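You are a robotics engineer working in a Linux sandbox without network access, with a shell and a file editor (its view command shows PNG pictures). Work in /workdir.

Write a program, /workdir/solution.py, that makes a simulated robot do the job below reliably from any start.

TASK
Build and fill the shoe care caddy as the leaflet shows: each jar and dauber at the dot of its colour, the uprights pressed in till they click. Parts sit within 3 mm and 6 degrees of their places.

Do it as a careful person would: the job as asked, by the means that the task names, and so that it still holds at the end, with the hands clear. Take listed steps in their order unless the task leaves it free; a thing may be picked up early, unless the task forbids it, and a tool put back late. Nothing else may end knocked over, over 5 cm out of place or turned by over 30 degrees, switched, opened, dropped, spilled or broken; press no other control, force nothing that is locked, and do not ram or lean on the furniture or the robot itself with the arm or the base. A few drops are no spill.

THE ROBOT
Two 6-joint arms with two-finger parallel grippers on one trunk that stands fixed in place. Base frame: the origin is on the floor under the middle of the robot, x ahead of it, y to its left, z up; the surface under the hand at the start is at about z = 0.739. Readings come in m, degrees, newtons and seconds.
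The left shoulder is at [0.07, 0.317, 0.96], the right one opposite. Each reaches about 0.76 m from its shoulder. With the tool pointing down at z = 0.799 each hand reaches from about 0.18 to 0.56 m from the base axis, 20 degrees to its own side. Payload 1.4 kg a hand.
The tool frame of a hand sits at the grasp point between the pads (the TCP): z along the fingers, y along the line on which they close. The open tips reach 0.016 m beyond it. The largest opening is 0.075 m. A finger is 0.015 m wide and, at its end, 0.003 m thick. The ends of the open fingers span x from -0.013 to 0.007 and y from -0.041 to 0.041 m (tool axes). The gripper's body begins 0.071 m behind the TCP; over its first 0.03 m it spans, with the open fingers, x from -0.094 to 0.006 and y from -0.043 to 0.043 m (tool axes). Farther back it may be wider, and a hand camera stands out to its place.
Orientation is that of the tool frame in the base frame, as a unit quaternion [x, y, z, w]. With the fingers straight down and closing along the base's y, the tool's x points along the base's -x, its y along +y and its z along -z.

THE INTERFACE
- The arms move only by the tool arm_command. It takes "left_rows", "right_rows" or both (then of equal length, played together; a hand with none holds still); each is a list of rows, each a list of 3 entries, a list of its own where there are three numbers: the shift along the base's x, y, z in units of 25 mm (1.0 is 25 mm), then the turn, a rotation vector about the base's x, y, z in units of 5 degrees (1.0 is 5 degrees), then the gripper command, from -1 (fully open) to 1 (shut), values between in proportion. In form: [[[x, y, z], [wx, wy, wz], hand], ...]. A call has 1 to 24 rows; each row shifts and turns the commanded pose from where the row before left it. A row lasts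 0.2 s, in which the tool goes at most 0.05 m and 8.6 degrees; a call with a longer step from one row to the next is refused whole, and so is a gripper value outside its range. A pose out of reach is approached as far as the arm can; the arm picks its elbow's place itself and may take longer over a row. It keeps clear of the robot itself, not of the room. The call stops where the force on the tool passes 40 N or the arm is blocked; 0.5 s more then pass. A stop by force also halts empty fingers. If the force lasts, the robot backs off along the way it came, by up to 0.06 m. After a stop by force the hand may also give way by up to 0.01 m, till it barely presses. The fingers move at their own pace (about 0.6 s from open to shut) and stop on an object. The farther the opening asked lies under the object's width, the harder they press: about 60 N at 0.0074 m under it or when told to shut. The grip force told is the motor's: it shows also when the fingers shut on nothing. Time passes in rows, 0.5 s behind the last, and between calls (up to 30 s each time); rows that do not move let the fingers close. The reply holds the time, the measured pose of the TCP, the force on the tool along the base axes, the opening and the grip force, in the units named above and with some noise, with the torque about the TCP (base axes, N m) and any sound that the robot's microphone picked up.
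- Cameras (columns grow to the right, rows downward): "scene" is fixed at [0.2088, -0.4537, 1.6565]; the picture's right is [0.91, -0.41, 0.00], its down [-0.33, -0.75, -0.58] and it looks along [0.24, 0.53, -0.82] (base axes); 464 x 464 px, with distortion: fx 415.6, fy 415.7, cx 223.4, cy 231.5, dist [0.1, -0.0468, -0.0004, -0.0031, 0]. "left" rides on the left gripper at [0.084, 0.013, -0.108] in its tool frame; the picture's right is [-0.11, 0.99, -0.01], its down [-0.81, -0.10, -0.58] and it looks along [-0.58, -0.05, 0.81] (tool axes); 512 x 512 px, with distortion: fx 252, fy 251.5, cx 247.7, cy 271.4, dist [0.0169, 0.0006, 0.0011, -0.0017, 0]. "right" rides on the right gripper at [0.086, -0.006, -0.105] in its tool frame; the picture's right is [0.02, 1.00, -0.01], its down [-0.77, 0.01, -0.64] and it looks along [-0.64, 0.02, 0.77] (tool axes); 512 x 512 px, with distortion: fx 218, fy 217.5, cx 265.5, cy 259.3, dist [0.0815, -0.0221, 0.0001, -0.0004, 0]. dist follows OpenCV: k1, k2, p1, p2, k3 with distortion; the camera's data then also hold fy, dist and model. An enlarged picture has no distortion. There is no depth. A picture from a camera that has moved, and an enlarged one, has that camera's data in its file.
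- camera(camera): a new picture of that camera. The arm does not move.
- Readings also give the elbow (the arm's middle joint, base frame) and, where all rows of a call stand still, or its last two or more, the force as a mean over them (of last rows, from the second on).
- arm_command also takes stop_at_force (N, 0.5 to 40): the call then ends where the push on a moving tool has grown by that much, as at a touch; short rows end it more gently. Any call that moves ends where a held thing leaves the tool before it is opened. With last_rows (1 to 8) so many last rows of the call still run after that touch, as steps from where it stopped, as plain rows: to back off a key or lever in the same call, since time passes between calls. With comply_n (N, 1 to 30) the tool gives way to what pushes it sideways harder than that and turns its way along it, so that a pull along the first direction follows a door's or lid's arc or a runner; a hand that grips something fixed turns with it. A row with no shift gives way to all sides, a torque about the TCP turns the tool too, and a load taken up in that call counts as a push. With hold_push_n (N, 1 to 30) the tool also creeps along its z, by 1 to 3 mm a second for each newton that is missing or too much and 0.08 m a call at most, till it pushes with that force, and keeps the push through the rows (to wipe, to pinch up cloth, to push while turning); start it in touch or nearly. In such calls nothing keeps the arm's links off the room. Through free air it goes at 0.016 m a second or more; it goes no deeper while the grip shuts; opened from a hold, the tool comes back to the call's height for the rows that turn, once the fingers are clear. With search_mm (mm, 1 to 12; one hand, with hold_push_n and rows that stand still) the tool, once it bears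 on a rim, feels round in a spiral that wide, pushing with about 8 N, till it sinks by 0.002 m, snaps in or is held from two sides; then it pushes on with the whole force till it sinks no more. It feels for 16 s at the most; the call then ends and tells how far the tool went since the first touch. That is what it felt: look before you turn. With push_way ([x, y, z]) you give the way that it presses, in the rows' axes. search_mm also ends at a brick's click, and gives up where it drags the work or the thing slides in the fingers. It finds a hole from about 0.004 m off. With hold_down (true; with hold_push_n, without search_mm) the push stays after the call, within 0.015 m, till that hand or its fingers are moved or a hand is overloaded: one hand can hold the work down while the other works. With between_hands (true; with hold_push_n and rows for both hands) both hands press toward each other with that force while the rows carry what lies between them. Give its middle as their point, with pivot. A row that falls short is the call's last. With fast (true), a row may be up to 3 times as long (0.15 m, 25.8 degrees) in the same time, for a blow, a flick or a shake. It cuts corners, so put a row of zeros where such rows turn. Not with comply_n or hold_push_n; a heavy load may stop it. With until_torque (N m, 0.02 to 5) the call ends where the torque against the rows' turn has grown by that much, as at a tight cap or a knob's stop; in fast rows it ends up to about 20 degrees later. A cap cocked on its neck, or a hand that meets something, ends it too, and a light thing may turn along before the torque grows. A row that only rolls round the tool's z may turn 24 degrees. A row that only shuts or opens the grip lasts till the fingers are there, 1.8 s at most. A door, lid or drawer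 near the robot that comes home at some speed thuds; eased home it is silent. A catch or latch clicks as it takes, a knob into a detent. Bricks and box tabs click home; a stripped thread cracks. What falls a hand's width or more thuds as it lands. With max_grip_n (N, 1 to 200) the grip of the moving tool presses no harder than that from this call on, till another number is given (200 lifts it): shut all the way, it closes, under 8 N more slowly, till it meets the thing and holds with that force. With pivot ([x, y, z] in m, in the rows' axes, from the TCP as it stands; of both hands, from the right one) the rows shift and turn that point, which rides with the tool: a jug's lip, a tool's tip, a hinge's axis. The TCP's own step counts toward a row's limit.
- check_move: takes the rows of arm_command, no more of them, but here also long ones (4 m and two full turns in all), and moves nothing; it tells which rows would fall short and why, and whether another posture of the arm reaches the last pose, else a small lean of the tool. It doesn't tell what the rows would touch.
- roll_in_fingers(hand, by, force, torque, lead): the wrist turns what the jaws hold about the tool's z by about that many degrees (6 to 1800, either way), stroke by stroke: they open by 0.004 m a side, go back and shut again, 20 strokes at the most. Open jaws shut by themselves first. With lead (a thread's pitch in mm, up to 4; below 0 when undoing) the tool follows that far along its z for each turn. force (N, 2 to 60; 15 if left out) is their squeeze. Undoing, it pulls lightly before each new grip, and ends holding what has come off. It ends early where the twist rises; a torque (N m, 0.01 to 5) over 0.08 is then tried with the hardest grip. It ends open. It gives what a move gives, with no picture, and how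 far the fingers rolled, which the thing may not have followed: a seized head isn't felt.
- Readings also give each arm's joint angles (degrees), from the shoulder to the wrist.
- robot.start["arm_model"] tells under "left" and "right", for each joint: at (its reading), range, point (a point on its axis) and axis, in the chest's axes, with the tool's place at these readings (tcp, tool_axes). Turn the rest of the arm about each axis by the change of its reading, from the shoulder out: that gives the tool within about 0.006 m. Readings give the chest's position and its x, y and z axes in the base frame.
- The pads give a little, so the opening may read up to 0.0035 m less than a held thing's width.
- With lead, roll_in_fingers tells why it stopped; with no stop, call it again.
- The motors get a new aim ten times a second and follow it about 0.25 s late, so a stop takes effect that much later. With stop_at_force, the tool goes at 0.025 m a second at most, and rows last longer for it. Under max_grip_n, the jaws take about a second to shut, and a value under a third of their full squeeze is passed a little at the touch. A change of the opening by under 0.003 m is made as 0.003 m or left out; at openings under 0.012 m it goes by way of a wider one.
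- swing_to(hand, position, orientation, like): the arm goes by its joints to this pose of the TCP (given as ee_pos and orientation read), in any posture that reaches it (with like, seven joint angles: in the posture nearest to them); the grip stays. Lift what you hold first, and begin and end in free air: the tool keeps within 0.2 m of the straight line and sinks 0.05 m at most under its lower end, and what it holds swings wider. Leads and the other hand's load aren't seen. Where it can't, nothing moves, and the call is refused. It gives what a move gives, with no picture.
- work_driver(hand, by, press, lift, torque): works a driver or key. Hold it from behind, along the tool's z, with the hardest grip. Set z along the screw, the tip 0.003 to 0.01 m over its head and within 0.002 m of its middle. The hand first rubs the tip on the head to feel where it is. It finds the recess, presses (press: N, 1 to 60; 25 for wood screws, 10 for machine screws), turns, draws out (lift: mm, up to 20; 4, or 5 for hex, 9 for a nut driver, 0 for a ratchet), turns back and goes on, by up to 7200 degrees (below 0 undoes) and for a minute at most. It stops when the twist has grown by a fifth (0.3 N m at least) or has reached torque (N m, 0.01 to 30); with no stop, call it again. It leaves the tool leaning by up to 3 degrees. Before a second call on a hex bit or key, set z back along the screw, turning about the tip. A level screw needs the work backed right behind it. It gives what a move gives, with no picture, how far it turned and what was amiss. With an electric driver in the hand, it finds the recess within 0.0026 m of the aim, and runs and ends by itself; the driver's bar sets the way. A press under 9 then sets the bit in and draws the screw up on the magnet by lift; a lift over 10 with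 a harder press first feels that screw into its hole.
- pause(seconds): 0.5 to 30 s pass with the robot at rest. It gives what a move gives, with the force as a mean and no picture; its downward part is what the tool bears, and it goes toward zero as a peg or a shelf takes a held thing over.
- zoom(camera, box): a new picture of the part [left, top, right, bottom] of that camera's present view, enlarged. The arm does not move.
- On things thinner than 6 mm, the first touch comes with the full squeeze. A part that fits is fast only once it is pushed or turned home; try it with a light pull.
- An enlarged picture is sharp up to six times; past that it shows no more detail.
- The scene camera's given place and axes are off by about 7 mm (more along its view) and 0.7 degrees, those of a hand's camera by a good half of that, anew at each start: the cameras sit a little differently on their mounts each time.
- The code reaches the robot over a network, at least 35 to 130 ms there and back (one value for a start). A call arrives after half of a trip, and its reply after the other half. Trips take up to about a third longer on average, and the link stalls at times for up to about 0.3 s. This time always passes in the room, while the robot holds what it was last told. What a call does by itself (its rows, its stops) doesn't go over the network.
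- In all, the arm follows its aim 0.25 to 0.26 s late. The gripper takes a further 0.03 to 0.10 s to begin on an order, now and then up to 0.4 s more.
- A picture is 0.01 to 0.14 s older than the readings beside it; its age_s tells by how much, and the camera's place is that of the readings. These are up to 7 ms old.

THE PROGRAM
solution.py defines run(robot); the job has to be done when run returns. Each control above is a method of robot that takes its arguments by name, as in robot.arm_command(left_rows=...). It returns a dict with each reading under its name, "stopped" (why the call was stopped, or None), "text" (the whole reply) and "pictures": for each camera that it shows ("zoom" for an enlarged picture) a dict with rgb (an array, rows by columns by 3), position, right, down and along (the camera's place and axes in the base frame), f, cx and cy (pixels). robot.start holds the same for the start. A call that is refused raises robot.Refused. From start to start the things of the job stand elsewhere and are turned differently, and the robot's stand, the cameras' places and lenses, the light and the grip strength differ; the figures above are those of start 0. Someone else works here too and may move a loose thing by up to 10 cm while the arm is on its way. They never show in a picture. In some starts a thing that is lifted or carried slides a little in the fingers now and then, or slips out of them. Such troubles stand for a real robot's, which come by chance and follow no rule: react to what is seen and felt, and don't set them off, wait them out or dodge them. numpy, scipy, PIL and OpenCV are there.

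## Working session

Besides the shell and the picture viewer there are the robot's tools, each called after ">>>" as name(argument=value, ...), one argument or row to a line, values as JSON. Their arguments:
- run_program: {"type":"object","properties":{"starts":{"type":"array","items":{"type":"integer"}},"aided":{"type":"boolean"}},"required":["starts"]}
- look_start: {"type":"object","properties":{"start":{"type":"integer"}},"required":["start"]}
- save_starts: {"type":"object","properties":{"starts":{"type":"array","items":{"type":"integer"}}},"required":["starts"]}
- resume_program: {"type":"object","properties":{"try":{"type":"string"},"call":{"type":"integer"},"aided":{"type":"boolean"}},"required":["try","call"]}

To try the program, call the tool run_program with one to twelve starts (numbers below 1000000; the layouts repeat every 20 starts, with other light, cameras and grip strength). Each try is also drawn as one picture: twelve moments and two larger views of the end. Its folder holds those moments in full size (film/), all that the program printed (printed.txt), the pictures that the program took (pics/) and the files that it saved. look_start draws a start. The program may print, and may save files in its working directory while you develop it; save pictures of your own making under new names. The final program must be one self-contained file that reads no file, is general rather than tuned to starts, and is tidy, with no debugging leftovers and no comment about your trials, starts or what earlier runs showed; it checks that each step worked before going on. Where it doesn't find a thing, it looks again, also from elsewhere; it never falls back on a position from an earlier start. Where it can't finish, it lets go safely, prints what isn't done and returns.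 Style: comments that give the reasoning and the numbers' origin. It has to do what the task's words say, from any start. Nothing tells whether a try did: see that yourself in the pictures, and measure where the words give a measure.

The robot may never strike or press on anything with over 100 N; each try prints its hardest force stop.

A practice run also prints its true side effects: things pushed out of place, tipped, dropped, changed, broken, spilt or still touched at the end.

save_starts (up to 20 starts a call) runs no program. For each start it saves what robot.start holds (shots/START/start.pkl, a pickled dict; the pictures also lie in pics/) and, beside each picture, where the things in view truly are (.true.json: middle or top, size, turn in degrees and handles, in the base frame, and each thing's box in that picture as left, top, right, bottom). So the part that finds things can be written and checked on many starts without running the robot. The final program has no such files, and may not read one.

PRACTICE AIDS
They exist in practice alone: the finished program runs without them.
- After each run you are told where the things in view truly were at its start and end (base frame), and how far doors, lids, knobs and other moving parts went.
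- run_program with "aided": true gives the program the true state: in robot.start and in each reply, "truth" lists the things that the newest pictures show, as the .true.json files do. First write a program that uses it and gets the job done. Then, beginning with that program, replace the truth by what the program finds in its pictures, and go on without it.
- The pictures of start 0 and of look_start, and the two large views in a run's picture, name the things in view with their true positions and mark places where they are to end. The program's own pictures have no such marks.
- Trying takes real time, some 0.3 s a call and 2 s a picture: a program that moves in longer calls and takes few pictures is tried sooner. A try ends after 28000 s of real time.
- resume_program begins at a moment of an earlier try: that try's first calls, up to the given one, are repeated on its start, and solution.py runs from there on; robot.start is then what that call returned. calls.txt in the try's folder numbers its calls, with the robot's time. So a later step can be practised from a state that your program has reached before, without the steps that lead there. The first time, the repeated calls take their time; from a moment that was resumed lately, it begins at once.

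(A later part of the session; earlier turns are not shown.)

```bash
cd /workdir && cat src/00_head.py src/10_geometry.py src/25_kit.py
```

```text
"""Build and fill the shoe care caddy."""
import collections
import contextlib
import functools
import itertools
import re

import cv2
import numpy as np
from scipy import ndimage
from scipy.optimize import least_squares
from scipy.spatial import ConvexHull
from scipy.spatial.transform import Rotation


class Trouble(Exception):
    """A step did not work. The text says what was seen or felt."""


class NoWay(Trouble):
    """A move could not be planned, so nothing has moved."""
# ------------------------------------------------------------------------------------------------
# Poses are 4 x 4 matrices in metres and radians. Most helpers also take whole stacks of them.
# ------------------------------------------------------------------------------------------------
MM = 0.001
DEG = np.pi / 180
X, Y, Z = 0, 1, 2
UP = np.array([0.0, 0.0, 1.0])
RANDOM = np.random.default_rng(0)
inverse = np.linalg.inv


def length(vectors):
    return np.linalg.norm(vectors, axis=-1)


def unit(vectors):
    return vectors / (length(vectors)[..., None] + 1e-12)


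def shift(step):
    step = np.asarray(step, float)
    pose = np.tile(np.eye(4), step.shape[:-1] + (1, 1))
    pose[..., :3, 3] = step
    return pose


def spin(axis, angle):
    angle = np.asarray(angle, float)
    pose = np.tile(np.eye(4), angle.shape + (1, 1))
    u, v = (axis + 1) % 3, (axis + 2) % 3
    pose[..., u, u] = pose[..., v, v] = np.cos(angle)
    pose[..., v, u] = np.sin(angle)
    pose[..., u, v] = -np.sin(angle)
    return pose


def place(pose, point):
    """One point, carried by a pose or by each pose of a stack."""
    return pose[..., :3, :3] @ np.asarray(point, float) + pose[..., :3, 3]


def apply(pose, points):
    """A list of points, carried by a pose or by each pose of a stack."""
    return points @ np.swapaxes(pose[..., :3, :3], -1, -2) + pose[..., None, :3, 3]


def nudge(change):
    """The pose for six numbers: a shift and a rotation vector."""
    pose = shift(change[:3])
    pose[:3, :3] = cv2.Rodrigues(np.array(change[3:], float))[0]
    return pose


def twist(pose):
    """The six numbers of a pose; undoes nudge."""
    return np.r_[pose[:3, 3], Rotation.from_matrix(pose[:3, :3]).as_rotvec()]


def difference(start, end):
    """Shift and turn from one pose to another, along the base's axes."""
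    return np.r_[end[:3, 3] - start[:3, 3], twist(end @ inverse(start))[3:]]


def advance(pose, change):
    """A pose shifted, and turned about its own origin, along the base's axes; undoes difference."""
    return shift(pose[:3, 3]) @ nudge(change) @ shift(-pose[:3, 3]) @ pose


def heading(pose):
    return np.arctan2(pose[..., Y, X], pose[..., X, X])


def spread(millimetres, degrees):
    """Six standard deviations from one or three for the shift and one or three for the turn."""
    return np.r_[np.ones(3) * millimetres * MM, np.ones(3) * degrees * DEG]


def grid(*axes):
    """All combinations of the given values, one in each row."""
    return np.array(list(itertools.product(*axes)), float)
# ------------------------------------------------------------------------------------------------
# The kit, in mm as measured in enlarged pictures, for a box 277.5 mm long. All parts of a kit share
# one scale, which the calibration finds. The box's frame lies under its middle, with x along it and
# y towards the thick wall. Each part's frame lies at the end that goes in first, with z out of it.
# ------------------------------------------------------------------------------------------------
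BOX_LENGTH, BOX_WIDTH, BOX_HEIGHT, BOX_FLOOR = 277.5, 161.8, 36.0, 7.8
SPINE_Y = -8.0                      # the line of the long divider, the uprights and the bar
SHORT_X, MORTISE_X = 33.7, 121.0
DOT_X = (-67.45, 0.0, 67.45)        # the jars' dots and the daubers' holes
JAR_Y, BRUSH_Y, DAUBER_Y = -41.1, 24.8, 67.9
SMALL_DOT_OFFSET = 16.1             # from a dauber's hole to its dot, along x


def box_shape(scale):
    inside = (BOX_FLOOR, BOX_HEIGHT)
    hollows = [(-98.7, 98.7, -70.9, 55.1, *inside),
               (-103.55, 103.55, SPINE_Y - 3.15, SPINE_Y + 3.15, *inside)]
    for side in (-1, 1):
        hollows += [(side * SHORT_X - 3.15, side * SHORT_X + 3.15, -75.7, -70.9, *inside),
                    (side * MORTISE_X - 8.3, side * MORTISE_X + 8.3,
                     SPINE_Y - 20.4, SPINE_Y + 20.4, *inside)]
    body = (-BOX_LENGTH / 2, BOX_LENGTH / 2, -BOX_WIDTH / 2, BOX_WIDTH / 2, 0, BOX_HEIGHT)
    marks = [mark for x in DOT_X for mark in (
        ring((x, DAUBER_Y, BOX_HEIGHT), 5.3),
        ring((x + SMALL_DOT_OFFSET, DAUBER_Y, BOX_HEIGHT), 5.2),
        ring((x, JAR_Y, BOX_FLOOR), 11.65))]
    wood = blocks([body], hollows)
    # The contact shadow blurs the edges that lie on the table, so they are left out.
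    wood.edges = wood.edges[wood.edges[:, :2, Z].any(1)]
    return Shape(scale, wood, *marks)


DIVIDER_THICKNESS, DIVIDER_HEIGHT = 4.7, 28.0
SHORT_SLOT_Y = 29.2                 # the slot of a short divider, from its middle
SHOULDER, PEG_HOLE, UPRIGHT_HEIGHT = 114.7, 136.2, 149.9
BAR_WIDTH, BAR_THICKNESS = 35.8, 16.0
PEG_SHAFT = 41.1
PEG_TIP_Y = 21.7                    # beyond the spine; the head is then 1.5 mm short of the bar
RACK_FLOOR = 4.7                    # parts in a rack stand this far above the table
CREAMS = ("red", "brown", "black")
ON_FACE, ON_SIDE, UPSIDE_DOWN = spin(Y, 90 * DEG), spin(X, 90 * DEG), spin(X, 180 * DEG)


def plank(along_x, along_y, low, high, x=0.0, y=0.0):
    return (x - along_x / 2, x + along_x / 2, y - along_y / 2, y + along_y / 2, low, high)


def brush_back():
    """A plank with rounded corners and a rounded upper edge."""
    outlines = []
    for inset, height in ((0, 24.9), (0, 42.2), (0.9, 44.4), (3.1, 45.3)):
        corner = apply(spin(Z, np.pi / 32), circle(height * UP, 11.2 - inset))
        outlines.append(corner + np.sign(corner) * (80.8, 11.7, 0))
    return convex(np.vstack(outlines))


# Shut jaws square what they hold, so a hand that comes in rolled has another pose on it afterwards.
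GRIP = np.dtype([("taking", float, (4, 4)), ("holding", float, (4, 4)), ("width", float),
                 ("opening", float), ("cost", float)])
WIDEST = 0.075
PAD, TIP = 8.0, 16.0                # the middle of the pads' ends and the tips, beyond the TCP


def pinches(points, width, yaws=(0,), leans=np.linspace(-60, 60, 17), rolls=(0,), depth=PAD, past=0.0,
            gap=7.0, cost=0.0, scale=1.0):
    """Tool poses in a part's frame that close on these points, along y at a yaw of 0.

    The tool leans about the closing line and rolls across it. The first point is the best one. A round
    thing squirts out of the tips of leaning fingers, so these reach past its middle, by so many mm when
    they lie level. Each open jaw leaves the gap, and more if it is rolled.
    """
    index, *angles = grid(range(len(points)), yaws, rolls, leans).T
    yaw, roll, lean = np.array(angles) * DEG
    grips = np.zeros(len(index), GRIP)
    for stage, angle in (("taking", roll), ("holding", 0)):
        grips[stage] = (shift(np.array(points)[index.astype(int)] * scale * MM) @ spin(Z, yaw)
                        @ shift(np.outer(np.sin(lean), (-past * MM, 0, 0)))
                        @ spin(X, angle) @ spin(Y, np.pi + lean) @ shift(-depth * MM * UP))
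    grips["width"] = width * scale * MM
    grips["opening"] = (width > 0) * np.minimum((width * scale + 2 * gap + 20 * np.abs(roll)) * MM, WIDEST)
    grips["cost"] = (cost + length(np.subtract(points, points[0]))[index.astype(int)] / 40
                     + (width > 0) * (roll / (24 * DEG)) ** 2)
    return grips


class Kind:
    """What parts of one kind share. Lengths are given in mm at the nominal scale.

    turns: how many turns about z leave it as it was; laid_out: its pose over the table at first;
    fallen: the other ways in which it can lie; rack: the height of its rack; grips: to carry it;
    holds: to slide it on the table or to press it down; entry: how far it goes into its seat; play: how far off the
    middle it may be and still go in.
    """

    def __init__(self, name, scale, shape, turns, grips, entry=BOX_HEIGHT - BOX_FLOOR, play=2.0,
                 laid_out=np.eye(4), fallen=(), rack=0.0, holds=()):
        self.name, self.shape = name, shape
        self.turns = spin(Z, np.arange(turns) * 2 * np.pi / turns)
        self.grips, self.holds = (np.concatenate([np.zeros(0, GRIP), *each]) for each in (grips, holds))
        self.entry, self.play, self.rack = np.array([entry, play, rack]) * scale * MM
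        self.guided = play < 2
        self.rests = [shift((scale - 1) * laid_out[:3, 3]) @ laid_out]
        self.rests += [shift(-apply(turn, shape.corners)[:, Z].min() * UP) @ turn for turn in fallen]
        self.on_table = self.rests[1:] if rack else self.rests
        # Small balls along its edges stand for it while it is moved.
        index = np.unique(np.rint(shape.points / (10 * MM)), axis=0, return_index=True)[1]
        self.balls = np.c_[shape.points[index], np.full(len(index), 2 * MM)]


def kinds_of_parts(scale):
    pinch = functools.partial(pinches, scale=scale)
    # Shut fingertips that bear on a flat top draw a thing near that the jaws cannot reach round.
    bear_on = functools.partial(pinch, width=0, yaws=range(0, 180, 30), leans=range(-42, 43, 7),
                                rolls=range(-72, 73, 12), depth=TIP)
    level, racked = np.eye(4), shift(RACK_FLOOR * MM * UP)
    on_head = spin(X, 87 * DEG)         # a stick with a head lies on both, a little off level
    kinds = {}

    def add(name, pieces, **facts):
        kinds[name] = Kind(name, scale, Shape(scale, *pieces), **facts)

    kinds["box"] = Kind("box", scale, box_shape(scale), turns=1, grips=[], holds=[
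        pinch([(x, DAUBER_Y, 22) for x in (-20, 30)], 25.8, (0, 180)),
        pinch([(x, -75.9, 22) for x in (0, -60, 60)], 10, (0, 180)),
        pinch([(x, y, 22) for x in (-118.7, 118.7) for y in (28, -44)], 40, (90, 270))])
    add("long divider",
        [blocks([plank(204.9, DIVIDER_THICKNESS, 0, DIVIDER_HEIGHT)],
                [plank(6.2, DIVIDER_THICKNESS, 13.5, DIVIDER_HEIGHT, x=x) for x in (-SHORT_X, SHORT_X)])],
        turns=2, play=0.8, laid_out=racked, rack=15, fallen=[level, ON_SIDE],
        grips=[pinch([(x, 0, 21) for x in (0, -55, 55)], DIVIDER_THICKNESS)])
    add("short divider",
        [blocks([plank(DIVIDER_THICKNESS, 75.6, 0, DIVIDER_HEIGHT)],
                [plank(DIVIDER_THICKNESS, 6.2, 0, 14.5, y=SHORT_SLOT_Y)])],
        turns=1, play=0.75, laid_out=racked, rack=15, fallen=[level, ON_FACE],
        grips=[pinch([(0, y, 21) for y in (0, -18, 18)], DIVIDER_THICKNESS, (90, 270))])
    add("brush",
        [blocks([plank(171, 38, 0, 24.9)]).painted("black"), brush_back().painted("dark wood")],
        turns=2, fallen=[spin(X, 82 * DEG), UPSIDE_DOWN],
        grips=[pinch([(x, 0, 39.5) for x in (0, -20, 20)], 45.8)],
        holds=[pinch([(x, 0, 34) for x in (40, 70)], 45.8, (0, 180), range(-70, 71, 7), range(-24, 25, 12),
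                     depth=11)])
    add("jar",
        [turned((23.3, 0), (24.7, 1.5), (24.7, 5.1)).painted("cream"),
         turned((24.7, 5.1), (24.7, 23.5)).painted(None),
         turned((24.7, 23.5), (24.7, 43.7), (23.8, 45)).painted("cream")],
        turns=24, fallen=[ON_SIDE, UPSIDE_DOWN],
        grips=[pinch([(0, 0, 38)], 50, past=4), pinch([(0, 0, 38)], 50, past=2, gap=3.5, cost=1.5)],
        holds=[pinch([(0, 0, z) for z in (32, 37)], 50, leans=[*range(-74, -46, 3), *range(-40, 50, 10)],
                     rolls=range(-48, 49, 12), past=past, gap=gap, cost=(4 - past) ** 2 / 7 + (7 - gap) / 2)
               for past in (4, 0, -3) for gap in (7, 3)])
    add("dauber",
        [turned((4.2, 0), (5, 1.2), (5, 60.8)),
         turned((6, 60.8), (12.5, 66.4), (12.5, 80.6)).painted("cream"),
         turned((10.6, 80.6), (10.3, 97.8)).painted("cream")],
        turns=24, play=0.8, laid_out=racked, rack=26, fallen=[on_head],
        grips=[pinch([(0, 0, 72)], 25, past=3)])
    add("upright",
        [blocks([plank(15.7, 39.7, 0, SHOULDER), plank(15.7, 19.7, SHOULDER, UPRIGHT_HEIGHT)]),
         *[ring((0, y, PEG_HOLE), 4.3, Y) for y in (-9.85, 9.85)]],
        turns=2, play=0.5, laid_out=racked, rack=26, fallen=[level, ON_FACE, ON_SIDE],
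        grips=[pinch([(0, 0, 125)], 15.7, [90]), pinch([(0, 0, 130)], 19.7, cost=0.2)],
        holds=[bear_on([(0, 0, UPRIGHT_HEIGHT)])])
    add("bar",
        [blocks([plank(285.6, BAR_WIDTH, 0, BAR_THICKNESS)],
                [plank(17.3, 21.2, 0, BAR_THICKNESS, x=x) for x in (-MORTISE_X, MORTISE_X)])],
        turns=2, entry=UPRIGHT_HEIGHT - SHOULDER, play=0.75, fallen=[ON_SIDE],
        grips=[pinch([(x, 0, 11) for x in (0, -25, 25)], BAR_WIDTH),
               pinch([(x, 0, 15.5) for x in (0, -25, 25)], BAR_WIDTH, rolls=(-14, 0, 14), cost=1.7)],
        holds=[bear_on([(x, 0, BAR_THICKNESS) for x in (0, -40, 40)])])
    add("peg",
        [turned((2.6, 0), (4, 4.1), (4, PEG_SHAFT)),
         turned((8, PEG_SHAFT), (8, 55.3), (6.6, 56.7)).painted("blue")],
        turns=24, entry=31.5, play=1.2, laid_out=shift(11.8 * MM * UP) @ ON_SIDE, rack=6,
        fallen=[on_head, UPSIDE_DOWN], grips=[pinch([(0, 0, 50)], 16, leans=range(-126, 127, 7), depth=11)])
    return kinds
```

```bash
cd /workdir && cat src/40_arm.py src/50_room.py
```

```text
# ------------------------------------------------------------------------------------------------
# The arms. Axes, lengths and ranges are those of robot.start["arm_model"], with the angles counted
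# from the posture that has the upper arm upright and the forearm and the hand straight ahead.
# ------------------------------------------------------------------------------------------------
JOINT_AXES = (Z, Y, Y, Y, Z, X)
JOINT_STEPS = ((0, 0, 0), (0.02, 0, 0), (0, 0, 0.264), (0.245, 0, 0.06), (0.074, 0, 0),
               (0.0353, 0, 0))
WRIST_TO_TOOL = shift((0.131, 0, -0.044)) @ spin(Y, 90 * DEG)
JOINT_LOW = np.array([-148, -88, -68, -88, -88, -118]) * DEG    # at -76 the elbow is straight
JOINT_HIGH = np.array([148, 118, 85, 88, 88, 118]) * DEG
# N m per radian: the force readings against the joints' give when the tool bears on something.
JOINT_STIFFNESS = np.array([80.0, 80.0, 80.0, 10.0, 10.0, 10.0])
# What the calibration finds: the joints' offsets, their give under the arm's own weight (per N m,
# behind the motors' readings), the pose of the arm's foot and that of the camera on its bracket.
# The usual values and their spreads come from fitting this model to measured camera poses.
OFFSETS, GIVE, FOOT, BRACKET = slice(0, 6), slice(6, 10), slice(10, 16), slice(16, 22)
USUAL_CALIBRATION = np.r_[np.zeros(6), 0.05, 0.05, 0.35, 0.85, 0, 0, 0, 0, -0.8, np.zeros(7)] * DEG
CALIBRATION_SPREAD = np.r_[np.array([0.8, 0.8, 0.8, 3, 2, 3, 0.03, 0.05, 0.3, 0.3]) * DEG,
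                           spread((9, 2, 2), (0.25, 0.6, 0.01)), spread(4, 0.4)]


def finger_balls():
    """Balls (x, y, z, radius) that fill one finger, in the tool's frame with the pad on y = 0."""
    # Height along the tool, back edge and thickness in mm, from a side view of the finger.
    outline = ((14.5, -6, 3), (8, -11, 4.5), (0, -17, 6), (-10, -25, 9), (-21, -35, 13),
               (-33, -48, 17), (-46, -72, 21), (-60, -92, 24))
    return np.array([(x, thick / 2, z, thick / 2) for z, back, thick in outline
                     for x in np.linspace(back + thick / 2, 6.5 - thick / 2,
                                          int((6.5 - back) / max(thick, 6.5)) + 1)]) * MM


FINGER_BALLS = finger_balls()
# The gripper's body as the robot's description gives it, its motor and the camera's stalk.
HAND_BALLS = np.vstack([grid((-80, -56, -32, -8), (-28, 0, 28), [-80], [20]),
                        grid([-44], [0], (-112, -140, -166), [35]),
                        grid((10, 30, 50, 70), [0], [-120], [9])]) * MM
# By the joint whose frame they ride on: upper arm, forearm, wrist motor.
LINK_BALLS = {1: grid([0], [0], (50, 105, 160, 215, 264), [48]) * MM,
              2: np.array([(50, 0, 50, 48), (100, 0, 60, 44), (150, 0, 60, 44), (200, 0, 60, 44),
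                           (245, 0, 60, 46)]) * MM,
              3: np.array([(30, 0, 35, 42), (74, 0, 62, 42)]) * MM}
FINGER_COUNT = 2 * len(FINGER_BALLS)
HAND_COUNT = FINGER_COUNT + len(HAND_BALLS) + 1


def joint_frames(foot, joints):
    """The frames of the six joints and of the tool."""
    frame, frames = foot, []
    for index, (axis, step) in enumerate(zip(JOINT_AXES, JOINT_STEPS)):
        frame = frame @ shift(step) @ spin(axis, joints[..., index])
        frames.append(frame)
    return frames + [frame @ WRIST_TO_TOOL]


def solve_joints(foot, tool):
    """The joints for a tool pose, elbow up. Out of reach, the elbow comes out beyond its range."""
    wrist = inverse(foot) @ tool @ inverse(shift(JOINT_STEPS[5]) @ WRIST_TO_TOOL)
    x, y, z = np.moveaxis(wrist[..., :3, 3], -1, 0)
    swing = np.arctan2(y, x)
    turn = spin(Z, -swing) @ wrist
    pitch = np.arctan2(-turn[..., Z, X], turn[..., X, X])
    out = np.hypot(x, y) - JOINT_STEPS[1][X] - JOINT_STEPS[4][X] * np.cos(pitch)
    up = z + JOINT_STEPS[4][X] * np.sin(pitch)
    upper, fore = length(np.array(JOINT_STEPS[2:4]))
    bend = np.arccos(np.clip((out ** 2 + up ** 2 - upper ** 2 - fore ** 2) / (2 * upper * fore), -1, 1))
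    lean = np.arctan2(out, up) - np.arctan2(fore * np.sin(bend), upper + fore * np.cos(bend))
    elbow = bend - np.arctan2(JOINT_STEPS[3][X], JOINT_STEPS[3][Z])
    return np.stack([swing, lean, elbow, pitch - lean - elbow,
                     np.arcsin(np.clip(turn[..., Y, X], -1, 1)),
                     np.arctan2(-turn[..., Y, Z], turn[..., Y, Y])], -1)


def joint_room(joints):
    """How far the joint nearest to an end of its range is from it."""
    return np.minimum(joints - JOINT_LOW, JOINT_HIGH - joints).min(-1)


def weight_torques(joints):
    """N m on the second to fifth joint, for estimated link masses of 1.5, 1, 0.8 and 0.7 kg."""
    lean, fore, pitch = np.moveaxis(np.cumsum(joints[..., 1:4], -1), -1, 0)
    wrist = (1 + 0.5 * np.cos(joints[..., 4])) * np.cos(pitch) + 0.2 * np.sin(pitch)
    elbow = wrist + 4.8 * np.cos(fore) + 1.4 * np.sin(fore)
    return np.stack([elbow + 8.4 * np.sin(lean), elbow, wrist,
                     -0.5 * np.sin(pitch) * np.sin(joints[..., 4])], -1)


def carry_balls(frame, balls):
    centres = apply(frame, balls[..., :3])
    return np.concatenate([centres, np.broadcast_to(balls[..., 3:], centres.shape[:-1] + (1,))], -1)


class Arm:
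    """One arm. Joints are as its motors read them; poses are true ones, by the calibration."""

    def __init__(self, robot, name):
        self.robot, self.name = robot, name
        self.side = 1 if name == "left" else -1
        self.shoulder = np.array([0.06, 0.3 * self.side, 0.96])
        self.calibration = USUAL_CALIBRATION
        self.other = None
        self.held = None
        self.sounds = collections.Counter() # how often each word was heard
        self.mishaps = []                   # the postures in which it was stopped or missed a part
        self.read(robot.start)
        self.aim = self.stated_tool         # the pose last commanded, which rows count from
        self.opening = WIDEST               # the opening last commanded
        picture = robot.start["pictures"][name]
        self.focal, self.centre = picture["f"], np.array([picture["cx"], picture["cy"]])
        self.picture_size = len(picture["rgb"])
        self.stated_mount = inverse(self.stated_tool) @ stated_camera(picture)

    def read(self, reply):
        angles = reply[f"{self.name}_joint angles"]
        self.joints = np.array([-self.side * angles[0], angles[1], angles[3] - 90, angles[4],
                                self.side * (angles[5] - 90), -self.side * angles[6]]) * DEG
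        self.stated_tool = shift(reply[f"{self.name}_ee_pos"])
        self.stated_tool[:3, :3] = Rotation.from_quat(reply[f"{self.name}_orientation"]).as_matrix()
        self.width = reply[f"{self.name}_grip_width"]
        for line in reply["text"].splitlines():
            if line.startswith("heard"):
                self.sounds.update(re.findall("[a-z]+", line))

    @property
    def clicks(self):
        return self.sounds["snap"] + self.sounds["click"]

    def mishap(self, text):
        """The trouble to raise. Later plans shun this posture, so that the next try differs."""
        self.mishaps.append(self.joints)
        return Trouble(text)

    def mirrored(self, degrees):
        """Joints for this arm from angles that are written for the right one."""
        return np.asarray(degrees) * (-self.side, 1, 1, 1, -self.side, -self.side) * DEG

    @property
    def foot(self):
        return shift(self.shoulder) @ nudge(self.calibration[FOOT])

    def joint_error(self, joints):
        error = np.zeros(joints.shape) + self.calibration[OFFSETS]
        error[..., 1:5] += self.calibration[GIVE] * weight_torques(joints)
        return error

    def frames(self, joints):
        return joint_frames(self.foot, joints + self.joint_error(joints))

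    def stated(self, joints):
        """The tool's pose as the robot states it in this posture."""
        return joint_frames(shift(self.shoulder), joints)[-1]

    def joints_for(self, tool):
        true = solve_joints(self.foot, tool)
        return true - self.joint_error(true - self.calibration[OFFSETS])

    def room(self, joints):
        """Room to the joints' ends, which bound both what is commanded and where a joint truly is."""
        return np.minimum(joint_room(joints), joint_room(joints + self.joint_error(joints)))

    def correction(self, joints):
        """What turns a pose as the robot states it into the true one, in this posture."""
        return self.frames(joints)[-1] @ inverse(self.stated(joints))

    def true_camera(self, joints, stated):
        return self.correction(joints) @ stated @ nudge(self.calibration[BRACKET])

    @property
    def tool(self):
        return self.correction(self.joints) @ self.stated_tool

    @property
    def lead(self):
        """How far the command is ahead of the reading. The joints are springs, so it tells the push."""
        return difference(self.stated_tool, self.aim)

    def pressing(self, joints, force):
        """The pose to command so that the fingertips bear on something with this force."""
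        *frames, tool = joint_frames(shift(self.shoulder), joints)
        torques = [np.cross(place(tool, TIP * MM * UP) - frame[:3, 3], force) @ frame[:3, axis]
                   for frame, axis in zip(frames, JOINT_AXES)]
        return self.stated(joints + torques / JOINT_STIFFNESS)

    @property
    def mount(self):
        return self.stated_mount @ nudge(self.calibration[BRACKET])

    def hand_balls(self, width):
        """Fingers, body and camera in the tool's frame, for one opening or for several."""
        camera = np.r_[place(self.mount, -12 * MM * UP), 15 * MM]
        balls = np.vstack([FINGER_BALLS, FINGER_BALLS * (1, -1, 1, 1), HAND_BALLS, camera])
        apart = np.zeros(balls.shape)
        apart[:FINGER_COUNT, Y] = np.sign(balls[:FINGER_COUNT, Y]) / 2
        return balls + np.multiply.outer(width, apart)

    def balls(self, joints, width):
        """Balls that fill the hand, then the upper arm, the forearm and the wrist."""
        frames = self.frames(joints)
        return np.concatenate([carry_balls(frames[-1], self.hand_balls(width))]
                              + [carry_balls(frames[joint], balls)
                                 for joint, balls in LINK_BALLS.items()], -2)

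    def play(self, aims):
        """Commands these stated poses in turn, as far as the joints go; a stop is trouble."""
        rows = []
        for aim in self.stated(np.clip(solve_joints(shift(self.shoulder), np.array(aims)),
                                       JOINT_LOW, JOINT_HIGH)):
            change = difference(self.aim, aim)
            # A little under the interface's limits for a row, 50 mm and 8.6 degrees.
            count = int(max(length(change[:3]) / 0.045, length(change[3:]) / (8 * DEG))) + 1
            rows += [[(change[:3] / count / 0.025).tolist(), (change[3:] / count / (5 * DEG)).tolist(),
                      float(np.clip(1 - 2 * self.opening / WIDEST, -1, 1))]] * count
            self.aim = aim
        for first in range(0, len(rows), 24):
            reply = self.robot.arm_command(**{f"{self.name}_rows": rows[first:first + 24]})
            self.read(reply)
            self.other.read(reply)
            # Either way the robot drops the rows that are left, and counts anew from where it is.
            if reply["stopped"] or "out of reach" in reply["text"]:
                self.aim = self.stated_tool
                raise self.mishap(f"the {self.name} arm was stopped: {reply['stopped'] or 'out of reach'}")

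    def sweep(self, postures):
        """Goes through these postures along straight lines in joint space."""
        steps = joint_steps([self.joints, *postures], 5 * DEG)
        # Half a step at each end eases the soft joints into and out of the move.
        steps = np.vstack([steps[:2].mean(0), steps[1:-1], steps[-2:].mean(0), steps[-1]])
        self.play(self.stated(steps))

    def glide(self, tool, step=8 * MM, share=1.0, rows=1):
        """Goes straight to a pose, or a share of the way, by at most a step in each row.

        The command keeps the lead that it has over the reading. That makes up for sag and friction,
        so each repeat comes closer.
        """
        change = share * difference(self.stated_tool, self.stated(self.joints_for(tool)))
        rows = max(int(max(length(change[:3]) / step, length(change[3:]) / (4 * DEG))) + 1, rows)
        self.play([advance(self.aim, change * (row + 1) / rows) for row in range(rows)])

    def miss(self, tool):
        """How far the tool is off a pose; a turn counts as it does 50 mm from its axis."""
        return length(difference(self.tool, tool) * (1, 1, 1, 0.05, 0.05, 0.05))

    def correct(self, tool):
        """The joints stick and then slip, so a small correction overshoots unless it is slow and short."""
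        self.glide(tool, share=1.0 if self.miss(tool) > 5 * MM else 0.6, rows=3)

    def settle(self, tool, tolerance=0.8 * MM):
        """Gets to a pose through free air: within the tolerance, or twice that if it keeps hunting."""
        free_lead = self.lead
        for allowed in np.linspace(1, 2, 9) * tolerance:
            if self.miss(tool) < allowed:
                break
            self.correct(tool)
            # Friction alone changes the lead by up to 10 mm when the joints reverse.
            if length((self.lead - free_lead)[:3]) > 20 * MM:
                self.play([advance(self.stated_tool, free_lead)])
                self.aim = self.stated_tool
                raise self.mishap(f"something holds the {self.name} hand back")

    def set_jaws(self, opening):
        self.opening = min(opening, WIDEST)
        self.play([self.aim])

    def zoom(self, middle, half):
        half = int(np.clip(half, self.picture_size / 12, self.picture_size / 2))
        column, row = np.clip(middle, half, self.picture_size - half).astype(int).tolist()
        reply = self.robot.zoom(camera=self.name,
                                box=[column - half, row - half, column + half, row + half])
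        return View(reply["pictures"]["zoom"], self)

    def look_at(self, points, margin):
        """A picture just wide enough for these points and a margin (m) round them."""
        local = apply(inverse(self.tool @ self.mount), points)
        depth = np.maximum(local[:, 2:], 0.03)
        pixels = np.vstack([(local[:, :2] + side * margin) / depth for side in (-1, 1)])
        pixels = np.clip(pixels * self.focal + self.centre, 0, self.picture_size)
        return self.zoom((pixels.min(0) + pixels.max(0)) / 2, np.ptp(pixels, axis=0).max() / 2)

    def look_round(self):
        """The two upper corners of the camera's view, enlarged; the gripper fills the rest."""
        return [self.zoom((column, 0), 0.29 * self.picture_size) for column in (0, self.picture_size)]


def joint_steps(postures, step):
    """The postures with more in between, so that no joint turns by more than a step."""
    legs = [np.linspace(start, end, int(np.abs(end - start).max() / step) + 2)[1:]
            for start, end in zip(postures, postures[1:])]
    return np.vstack([postures[0], *legs])
# ------------------------------------------------------------------------------------------------
# What is known of the room, and how the arms get through it.
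# ------------------------------------------------------------------------------------------------
CELL = 2 * MM                               # of the maps of the table
MAP_ORIGIN = np.array([-0.05, -0.85])       # the maps cover what the arms reach ahead of the robot
MAP_CELLS = (480, 850)
TALLEST = 0.19                              # an upright in its stand, and 25 mm to spare
PARKED = (10, -12, 13, 77, 0, 0)            # hand high and drawn in, in front of its shoulder
# Free of walls before anything is seen: the robot's own stand and the space between its hands.
FREE_AT_FIRST = np.array([(x, side * y) for side in (-1, 1)
                          for x, y in ((-0.25, 0.44), (0.16, 0.44), (0.36, 0.36), (0.54, 0.2))])


class Thing:
    def __init__(self, name, shape, pose=None):
        self.name, self.shape, self.pose = name, shape, pose

    @property
    def middle(self):
        return place(self.pose, self.shape.middle)

    @property
    def corners(self):
        return apply(self.pose, self.shape.corners)

    def distance(self, points):
        return self.shape.distances(apply(inverse(self.pose), points)).min(-1)


class Part(Thing):
    """A part of the kit. Once it is in the box, it moves with the box."""

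    def __init__(self, kind, colour=None, goal=None):
        self.box = None
        super().__init__(f"{colour} {kind.name}" if colour else kind.name, kind.shape)
        self.kind, self.colour = kind, colour
        self.goal = goal            # its place in the box's frame
        self.racked = True          # still as it was laid out
        self.mates = []             # the parts that it goes onto or into
        self.done = False
        self.in_hand = None         # its pose in the tool's frame while it is held

    @property
    def pose(self):
        return self.box.pose @ self.local if self.box else self.local

    @pose.setter
    def pose(self, pose):
        self.local = inverse(self.box.pose) @ pose if self.box else pose

    def tie_to(self, box):
        self.box, self.pose = box, self.pose


def cells_at(points):
    """Indices into the maps of the table."""
    index = np.clip(np.rint((points[..., :2] - MAP_ORIGIN) / CELL), 0, np.array(MAP_CELLS) - 1)
    return tuple(np.moveaxis(index.astype(int), -1, 0))


def fill_cells(cells, points, value):
    """Fills the outline of the points on a map."""
    outline = np.rint((points[:, 1::-1] - MAP_ORIGIN[::-1]) / CELL).astype(np.int32)
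    cv2.fillConvexPoly(cells, cv2.convexHull(outline), value)


def beyond(edges, points):
    """How far each point is outside a convex outline on the table; negative inside."""
    return (points[..., :2] @ edges[:, :2].T + edges[:, 2]).max(-1)


def gap_between(balls, others):
    """The narrowest gap between each set of balls and one other set."""
    centres = balls[..., :3].astype(np.float32)
    squares = ((centres ** 2).sum(-1)[..., None] + (others[:, :3] ** 2).sum(-1).astype(np.float32)
               - 2 * centres @ others[:, :3].T.astype(np.float32))
    return ((np.sqrt(np.maximum(squares, 0)) - others[:, 3].astype(np.float32)).min(-1)
            - balls[..., 3]).min(-1)


def gap_to_things(balls, things, plenty=0.05):
    """The narrowest gap between each set of balls and the things, if it is less than plenty."""
    gaps = np.full(balls.shape[:-1], plenty)
    for thing in things:
        near = length(balls[..., :3] - thing.middle) - balls[..., 3] < thing.shape.radius + plenty
        near &= balls[..., Z] - balls[..., 3] < thing.corners[:, Z].max() + plenty
        gaps[near] = np.minimum(gaps[near], thing.distance(balls[near][:, :3]) - balls[near][:, 3])
    return gaps.min(-1)


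class Room:
    def __init__(self, robot):
        self.arms = left, right = Arm(robot, "left"), Arm(robot, "right")
        left.other, right.other = right, left
        self.table = 0.739          # as the robot's description has it, till it is measured
        self.scale = 1.0
        self.box = Thing("box", box_shape(self.scale))
        self.parts = []
        self.walls = self.table_edges = ConvexHull(FREE_AT_FIRST).equations
        self.clutter = np.full(MAP_CELLS, TALLEST)      # heights of what is not a part of the kit
        self.racks = np.zeros(MAP_CELLS)                # heights of the racks that parts stood in
        self.bare = np.zeros(MAP_CELLS, bool)           # where the table is known to be empty
        # The robot's platform, its column, its mast and the feet of its arms, from pictures of the robot.
        self.stand = Thing("stand", Shape(1, blocks([
            (-90, 158, -433, 433, 800, 862), (-90, 90, -90, 90, 600, 800), (-75, 30, -45, 45, 862, 1700),
            (5, 125, 235, 365, 862, 990), (5, 125, -365, -235, 862, 990)])), np.eye(4))

    def things(self, but=()):
        """The box and the parts that rest at a known place."""
        held = [arm.held for arm in self.arms]
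        return [thing for thing in [self.box, *self.parts]
                if thing.pose is not None and thing not in held and thing not in but]

    def gap_to_room(self, balls, small=8 * MM):
        """Gap to the table, the walls and the clutter.

        Fingertips work right beside the parts, closer than the clutter is mapped, so low clutter
        does not count for their small balls.
        """
        clutter = self.clutter[cells_at(balls)]
        clutter = clutter * ((balls[..., 3] > small) | (clutter > 0.07))
        above = balls[..., Z] - self.table - clutter
        return (np.minimum(above, -beyond(self.walls, balls)) - balls[..., 3]).min(-1)

    def clearance(self, arm, joints, width, other=None, but=()):
        """The narrowest gap round the arm in each posture; other is the other arm's balls."""
        balls = arm.balls(joints, width)
        hand, upper_arm = balls[..., :HAND_COUNT, :], balls[..., HAND_COUNT:HAND_COUNT + 5, :]
        if other is None:
            other = arm.other.balls(arm.other.joints, arm.other.width)
        camera = hand[..., -1:, :]
        folded = (length(camera[..., :3] - upper_arm[..., :3]) - camera[..., 3] - upper_arm[..., 3])
        # The robot refuses to come within 16 mm of its other arm and within 10 mm of its stand.
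        itself = np.minimum.reduce([gap_between(balls, other) - 22 * MM, folded.min(-1) - 15 * MM,
                                    gap_to_things(hand, [self.stand], 0.09) - 14 * MM])
        return np.minimum.reduce([self.gap_to_room(balls), gap_to_things(balls, self.things(but)),
                                  itself])

    def route_clearance(self, arm, joints):
        """Like clearance, with what the hand holds."""
        gaps = self.clearance(arm, joints, arm.width if arm.held else max(arm.width, arm.opening))
        if arm.held:
            load = carry_balls(arm.frames(joints)[-1] @ arm.held.in_hand, arm.held.kind.balls)
            gaps = np.minimum.reduce([
                gaps, self.gap_to_room(load, 0), gap_to_things(load, self.things() + [self.stand]),
                gap_between(load, arm.other.balls(arm.other.joints, arm.other.width))])
        return gaps

    def route(self, arm, goal):
        """Postures that lead to the goal: straight if that is clear, else by way of others."""
        ends = np.array([arm.joints, goal])
        at_ends = self.route_clearance(arm, ends) - 2 * MM
        tools = arm.frames(ends)[-1]

        def is_clear(postures, caution=1.0):
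            steps = joint_steps(postures, 2.5 * DEG)
            away = length(arm.frames(steps)[-1][:, None, :3, 3] - tools[:, :3, 3])
            # The arm trails its aim and cuts corners: 18 mm, less only where it sets out or arrives.
            needed = np.minimum((at_ends + 0.1 * away).min(1), 18 * MM)
            return (self.route_clearance(arm, steps) > needed - (1 - caution) * np.abs(needed)).all()

        if is_clear(ends):
            return [goal]
        # A detour rises from both ends, draws in by leaning the upper arm back, and strays at random.
        for caution, wildness in itertools.product((1, 0.6), np.linspace(0.1, 1.5, 200)):
            rise, draw_in = RANDOM.uniform(0, min(1, 3 * wildness), (2, 3, 1))
            turns = (draw_in * (0, -25, 8, 10, 0, 0)
                     + RANDOM.normal(size=(3, 6)) * wildness * np.array([[4], [15], [4]]))
            detour = np.linspace(*arm.joints_for(shift(0.14 * rise[:2] * UP) @ tools), 3) + turns * DEG
            detour = np.clip(detour, JOINT_LOW + 4 * DEG, JOINT_HIGH - 4 * DEG)
            if is_clear([arm.joints, *detour, goal], caution):
                return [*detour, goal]
        raise NoWay(f"there is no clear way for the {arm.name} arm")

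    def travel(self, arm, goal):
        if np.abs(goal - arm.joints).max() > 1.5 * DEG:
            arm.sweep(self.route(arm, goal))

    def travel_to_best(self, arm, postures, worth):
        """Goes to the posture of most worth that there is a way to."""
        for goal in postures[np.argsort(-worth)[:6]]:
            with contextlib.suppress(NoWay):
                return self.travel(arm, goal)
        raise NoWay(f"there is no place for the {arm.name} hand to look from")

    def park(self, arm):
        self.travel(arm, arm.mirrored(PARKED))

    def free_arms(self):
        return [arm for arm in self.arms if not arm.held]
```

```bash
cd /workdir && cat src/65_plan.py src/70_handle.py
```

```text
# ------------------------------------------------------------------------------------------------
# Planning: which hand takes a part, and how. Costs have no unit; 1 is about what a tool that leans
# by 45 degrees costs, and what cannot be done costs infinity.
# ------------------------------------------------------------------------------------------------
BACKED_OFF = shift(-45 * MM * UP)           # along the tool, before a grip and after it
LIFT = 45 * MM * UP                         # clears the deepest rack with room to spare
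HOVER = 20 * MM                             # over its seat, where a carried part arrives
LEAVING_GAP = 3 * MM                        # between each open jaw and a part in the box
REGRIP_COST = 3.0

Leg = collections.namedtuple("Leg", "arm grip start end")


def opening_for(grips, in_box):
    return grips["width"] + 2 * LEAVING_GAP if in_box else grips["opening"]


def posture_costs(room, arm, tools, openings, but=None):
    """What it costs to pass through all the tool poses along the first axis.

    Obstacles count only if a list of those things that do not count is given.
    """
    joints = arm.joints_for(tools)
    spare = arm.room(joints).min(0)
    lean = np.arccos(np.clip(-tools[0, ..., Z, Z], -1, 1))
    costs = np.where(spare > 2 * DEG, 6 * DEG / np.maximum(spare, DEG) + (lean / (45 * DEG)) ** 2, np.inf)
    for mishap in arm.mishaps:
        costs += 3 * np.exp(-(length(joints - mishap).min(0) / (25 * DEG)) ** 2)
    within = np.isfinite(costs)
    if but is not None and within.any():
        parked = arm.other.balls(arm.other.mirrored(PARKED), 0)[FINGER_COUNT:]
        openings = np.broadcast_to(openings, joints.shape[:-1])
        gaps = room.clearance(arm, joints[:, within], openings[:, within], parked, but).min(0)
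        costs[within] += np.where(gaps > MM, 4 * MM / np.maximum(gaps, MM), np.inf)
    return costs


class Stop:
    """A pose at which a part is taken or left, with the cost of that for each arm and each grip."""

    def __init__(self, room, part, grips, pose, lift, but=None, in_box=False, stage="holding"):
        self.poses = pose @ part.kind.turns
        tools = self.poses[:, None] @ grips[stage]
        tools = np.stack([tools, shift(lift) @ tools, tools, tools @ BACKED_OFF])
        openings = np.repeat([grips["width"], opening_for(grips, in_box)], 2, 0)[:, None]
        costs = np.array([posture_costs(room, arm, tools, openings, but) for arm in room.arms])
        self.costs, self.best_turn = costs.min(1), costs.argmin(1)

    def pose_for(self, choice):
        """Of the poses that look alike, the one that suits this arm and grip best."""
        return self.poses[self.best_turn[choice]]


def way_out(room, part, pose):
    """The step that frees a part: back the way it came if it is in its seat, else up."""
    seat = room.box.pose @ part.goal
    return seat[:3, :3] @ LIFT if length(pose[:3, 3] - seat[:3, 3]) < part.kind.entry + 5 * MM else LIFT


def taking_stop(room, part, pose, but=None):
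    return Stop(room, part, part.kind.grips, pose, way_out(room, part, pose), but, part.box, "taking")


def seat_stop(room, part, grips, box_pose, but=None):
    seat = box_pose @ part.goal
    return Stop(room, part, grips, seat, seat[:3, Z] * (part.kind.entry + HOVER), but, True)


def present_grip(arm):
    return np.array([(*[inverse(arm.held.in_hand)] * 2, arm.width, arm.width + 10 * MM, 0)], GRIP)


def grip_costs(room, part, grips):
    """The grips' own costs for each arm; the hand's body and camera must keep off the part."""
    own = [Thing(part.name, part.shape, np.eye(4))]
    gaps = np.array([gap_to_things(carry_balls(grips["taking"], arm.hand_balls(0)[FINGER_COUNT:]), own)
                     for arm in room.arms])
    return np.where(gaps > 4 * MM, grips["cost"], np.inf)


def cheapest(costs):
    return np.unravel_index(np.argmin(costs), costs.shape)


def free_space(room, but):
    """For each map cell, how far it is from the nearest thing, clutter or edge of the table."""
    return ndimage.distance_transform_edt(room.bare & ~footprints(room.things(but) + [room.stand], 0)) * CELL


def space_round(space, part, poses):
    return space[cells_at(apply(poses, part.kind.balls[:, :3]))].min(-1)


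def free_poses(room, part, rest, margin):
    """Random poses on the table between the arms that leave this margin round the part."""
    x, y, yaw = RANDOM.uniform((0.18, -0.45, -np.pi), (0.6, 0.45, np.pi), (12000, 3)).T
    centred = shift(place(rest, part.shape.middle) * (-1, -1, 0)) @ rest
    poses = shift(np.c_[x, y, np.full(len(x), room.table)]) @ spin(Z, yaw) @ centred
    return poses[space_round(free_space(room, [part]), part, poses) > margin]


def plan_carry(room, part, holder=None, but=()):
    """The cost of getting a part into its seat, and the first leg of the way.

    The leg ends at the seat (None) if one grip does it all. Else it ends on the table, where the
    part can be taken anew, by either hand.
    """
    grips, but = part.kind.grips, [part, *but]
    if holder:
        grips = np.append(grips, present_grip(holder))
    own = grip_costs(room, part, grips)
    if holder:
        own[:, -1] = np.inf
        taking = np.full(own.shape, np.inf)
        taking[room.arms.index(holder), -1] = 0
    else:
        start = taking_stop(room, part, part.pose, but)
        taking = start.costs + own
    seating = seat_stop(room, part, grips, room.box.pose, but).costs
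    options = [(taking + seating, None)]
    if np.isfinite(taking.min()) and (taking + seating).min() > taking.min() + seating.min() + REGRIP_COST:
        spots = [Stop(room, part, grips, pose, LIFT, but)
                 for pose in free_poses(room, part, part.kind.on_table[0], 25 * MM)[:80]]
        # Work back from the seat: first with one stop on the table, then with two.
        for _ in range(2):
            onward = [spot.costs + REGRIP_COST + (spot.costs + own + seating).min() for spot in spots]
            seating = np.min([seating, *onward], 0)
        options += [(taking + costs, spot) for costs, spot in zip(onward, spots)]
    costs, spot = min(options, key=lambda option: option[0].min())
    choice = cheapest(costs)
    return costs[choice], Leg(room.arms[choice[0]], grips[choice[1]],
                              None if holder else start.pose_for(choice), spot and spot.pose_for(choice))


def slide_path(start, end):
    """Poses along a straight slide on the table, no more than 10 mm and 4 degrees apart."""
    change = difference(start, end)
    shares = np.linspace(0, 1, int(max(length(change[:2]) / 0.01, abs(change[5]) / (4 * DEG))) + 2)
    return (shift(start[:3, 3] + shares[:, None] * change[:3] * (1, 1, 0)) @ spin(Z, shares * change[5])
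            @ shift(-start[:3, 3]) @ start)


def lane_is_free(space, part, start, end):
    """The lane has to be 10 mm wider than the part, or no tighter than where it starts."""
    margins = space_round(space, part, slide_path(start, end))
    return margins.min() > np.clip(margins[0] - 2 * CELL, 0, 10 * MM)


def hold_costs(room, part, holds, poses, but):
    """What it costs each arm to keep each hold through these poses of the part."""
    tools = np.array(poses)[:, None] @ holds["taking"]
    tools = np.vstack([tools, tools[::max(len(tools) - 1, 1)] @ BACKED_OFF])
    return holds["cost"] + [posture_costs(room, arm, tools, holds["opening"], but) + (np.inf if arm.held else 0)
                            for arm in room.arms]


def holds_at(room, part, pose, but):
    """The 300 best holds on a part in this pose, in all its turns that look alike."""
    holds = part.kind.holds[np.isfinite(grip_costs(room, part, part.kind.holds)).all(0)]
    turned_holds = np.tile(holds, len(part.kind.turns))
    turned_holds["taking"] = (part.kind.turns[:, None] @ holds["taking"]).reshape(-1, 4, 4)
    return turned_holds[np.argsort(hold_costs(room, part, turned_holds, [pose], but).min(0))[:300]]


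def slide_leg(room, part, holds, start, end, but):
    """The cost of a slide with the best arm and hold for it, and that leg."""
    path = slide_path(start, end)
    costs = hold_costs(room, part, holds, path[np.linspace(0, len(path) - 1, 6).astype(int)], but)
    choice = cheapest(costs)
    return costs[choice], Leg(room.arms[choice[0]], holds[choice[1]], start, end)


def plan_draw(room, part, but=()):
    """The first of one or two slides that bring a far part within easy reach, or None."""
    grips, but = part.kind.grips, [part, *but]
    seating = seat_stop(room, part, grips, room.box.pose, but).costs + grip_costs(room, part, grips)
    seating = np.minimum(seating, seating.min() + REGRIP_COST)

    def cost_of(way, but=None):
        # The part may fall short by a fifth, and it strays on the way, so each 0.15 m counts as 1.
        there, short = [(taking_stop(room, part, end, but).costs + seating).min()
                        for end in (way[-1], shift(0.2 * (way[-2] - way[-1])[:3, 3]) @ way[-1])]
        return np.clip(short, there, there + 4) + len(way) + length(np.diff(way, axis=0)[:, :3, 3]).sum() / 0.15

    def onward(way, count):
        steps = RANDOM.uniform(-0.25, (0.03, 0.25, 0), (count, 3)) * (1, 1, 0)
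        return [[*way, end] for end in shift(steps[length(steps) > 0.025]) @ way[-1]
                if lane_is_free(space, part, way[-1], end)]

    space, present_cost = free_space(room, but), cost_of([part.pose, part.pose], but)
    holds, straight = holds_at(room, part, part.pose, but), onward([part.pose], 300)
    for ways in (straight, (bent for way in straight[:25] for bent in onward(way, 30))):
        options = [(cost_of(way, but), *slide_leg(room, part, holds, *way[:2], but))
                   for way in sorted(ways, key=cost_of)[:20]]
        # A slide may be clumsy, as nothing has to fit; a quarter of its cost counts.
        cost, leg = min(((after + slide / 4, leg) for after, slide, leg in options),
                        key=lambda option: option[0], default=(np.inf, None))
        if cost + 1.5 < present_cost:
            return leg
    return None


def plan_box_move(room):
    """One or two slides that bring the box to where the parts go in with the least trouble."""
    box, space = room.box, free_space(room, [room.box])
    takings = {}
    for part in room.parts:
        if part.pose is not None and not part.done:
            costs = taking_stop(room, part, part.pose, [part, box]).costs
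            # A part that is out of reach now will be drawn near, and can then be taken in any way.
            takings[part] = (np.minimum(costs - costs.min(), REGRIP_COST) if costs.min() < np.inf else 0
                             ) + grip_costs(room, part, part.kind.grips)

    def work(pose, but=None):
        return sum(min((costs + seat_stop(room, part, part.kind.grips, pose, but).costs).min(), 50)
                   for part, costs in takings.items())

    poses = free_poses(room, box, np.eye(4), 15 * MM)
    margins = space_round(space, box, poses)
    roomy = [pose for pose in poses[np.argsort(-margins)[:300]] if lane_is_free(space, box, box.pose, pose)]
    stretch = np.maximum(*[length(poses[:, :3, 3] - arm.shoulder) for arm in room.arms])
    ends = poses[np.argsort(stretch)[:120]]
    # All are sifted by reach alone; the best ones then count the stand and the clutter too.
    ends, kit = sorted(ends, key=work)[:40], room.things()
    costs, present_cost = np.array([work(end, kit) for end in ends]), work(box.pose, kit)
    print("BOX", len(poses), round(present_cost, 1), np.sort(costs)[:2].round(1))
    for index in np.argsort(costs)[:np.sum(costs < present_cost - 3)]:
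        for halts in [[], *([pose] for pose in roomy[:60])]:
            way = list(itertools.pairwise([box.pose, *halts, ends[index]]))
            if lane_is_free(space, box, *way[-1]):
                prices, legs = zip(*[slide_leg(room, box, holds_at(room, box, start, [box]), start, end, [box])
                                     for start, end in way])
                if max(prices) < 5:
                    return legs
    return []
# ------------------------------------------------------------------------------------------------
# Taking parts, sliding them and putting them down.
# ------------------------------------------------------------------------------------------------
def close_in(room, part, leg):
    """Brings the open hand to the grip, after a last look at the part from just before it."""
    arm, grip, part.pose = leg.arm, leg.grip["taking"], leg.start
    room.park(arm.other)
    arm.opening = opening_for(leg.grip, part.box)
    room.travel(arm, arm.joints_for(part.pose @ grip @ BACKED_OFF))
    arm.settle(part.pose @ grip @ BACKED_OFF, 3 * MM)
    edges, pose = fit_resting(room, part, [arm.look_at(part.corners, 0.02)], 2, 4)
    print("LAST LOOK", round(edges, 2), (difference(part.pose, pose) / spread(1, 1)).round(1))
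    if edges < 0.6:
        raise Trouble(f"the {part.name} is not where it was")
    part.pose = pose
    arm.glide(pose @ grip @ shift(-18 * MM * UP))
    arm.settle(pose @ grip @ shift(-10 * MM * UP), 2 * MM)


def grasp(arm, part, grip):
    arm.settle(part.pose @ grip["taking"])
    arm.set_jaws(0)
    print("GRASP", round(arm.width * 1000, 1), round(grip["width"] * 1000, 1))
    # The pads give, so the opening reads up to 3.5 mm short.
    if not max(0.75 * grip["width"] - 2 * MM, 1.5 * MM) < arm.width < grip["width"] + 4 * MM:
        raise arm.mishap(f"the jaws closed to {arm.width / MM:.0f} mm, which is not the {part.name}")
    arm.held, part.in_hand = part, inverse(grip["holding"])


def let_go(arm):
    arm.held = None
    arm.set_jaws(max(arm.width + 2 * LEAVING_GAP + 2 * MM, 13 * MM))
    arm.glide(arm.tool @ BACKED_OFF)


def pick_up(room, part, leg):
    close_in(room, part, leg)
    grasp(leg.arm, part, leg.grip)
    part.racked = False
    part.tie_to(None)
    start, lift = leg.arm.tool, way_out(room, part, part.pose)
    # In short stages, each aimed anew, so that the part does not cant in its rack and lift it.
    for share in (0.15, 0.3, 0.55, 1):
        leg.arm.glide(shift(share * lift) @ start, 5 * MM)


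def put_down(room, part, leg):
    arm = leg.arm
    room.park(arm.other)
    room.travel(arm, arm.joints_for(shift(LIFT) @ leg.end @ inverse(part.in_hand)))
    arm.settle(shift(8 * MM * UP) @ leg.end @ inverse(part.in_hand), 1.5 * MM)
    # The part may have slid in the fingers, so it is lowered till the arm stops following.
    free_lead = arm.lead
    for _ in range(12):
        if (arm.lead - free_lead)[Z] > -6 * MM:
            arm.glide(shift(-4 * MM * UP) @ arm.tool, 2 * MM)
    arm.play([advance(arm.stated_tool, free_lead)])
    part.pose = leg.end
    let_go(arm)


def set_aside(room, arm):
    """Lays what the hand holds on a free spot, in whichever way suits the grip."""
    part, grip, choice = arm.held, present_grip(arm), (room.arms.index(arm), 0)
    spots = [Stop(room, part, grip, pose, LIFT, [part])
             for rest in part.kind.on_table for pose in free_poses(room, part, rest, 25 * MM)[:40]]
    spot = min(spots, key=lambda spot: spot.costs[choice], default=None)
    if spot is None or np.isinf(spot.costs[choice]):
        raise Trouble(f"there is no place to lay the {part.name}")
    put_down(room, part, Leg(arm, grip[0], None, spot.pose_for(choice)))


def back_away(room, arm):
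    """Gets a hand clear after a step has failed, and notes if it has lost its part."""
    if arm.held and arm.width < 1.5 * MM:
        arm.held.pose, arm.held = None, None
    if room.route_clearance(arm, arm.joints) < 8 * MM or (arm.opening == 0 and not arm.held):
        if arm.held:
            arm.glide(shift(way_out(room, arm.held, arm.tool @ arm.held.in_hand)) @ arm.tool)
        else:
            let_go(arm)


def slide(room, part, leg):
    arm, hold = leg.arm, leg.grip["taking"]
    close_in(room, part, leg)
    if leg.grip["width"]:
        grasp(arm, part, leg.grip)
        path = slide_path(part.pose, leg.end)
        for pose in [*path[::4], path[-1], path[-1]]:
            arm.glide(shift(2 * MM * UP) @ pose @ hold)
        arm.glide(shift(-2 * MM * UP) @ arm.tool)
        let_go(arm)
    else:
        arm.settle(part.pose @ hold, 1.5 * MM)
        # 8 N is well over the joints' friction; about half of that is then needed to draw.
        down, along = -8 * UP, 3 * unit(difference(part.pose, leg.end)[:3])
        postures = arm.joints_for(slide_path(part.pose, leg.end) @ hold)
        arm.play([*(arm.pressing(postures[0], share * down) for share in (0.3, 0.6, 1, 1)),
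                  *(arm.pressing(joints, down + along) for joints in postures),
                  *(arm.pressing(postures[-1], share * down) for share in (1, 1, 0.5, 0))])
        arm.glide(shift(30 * MM * UP) @ arm.tool)
    part.pose = leg.end
```

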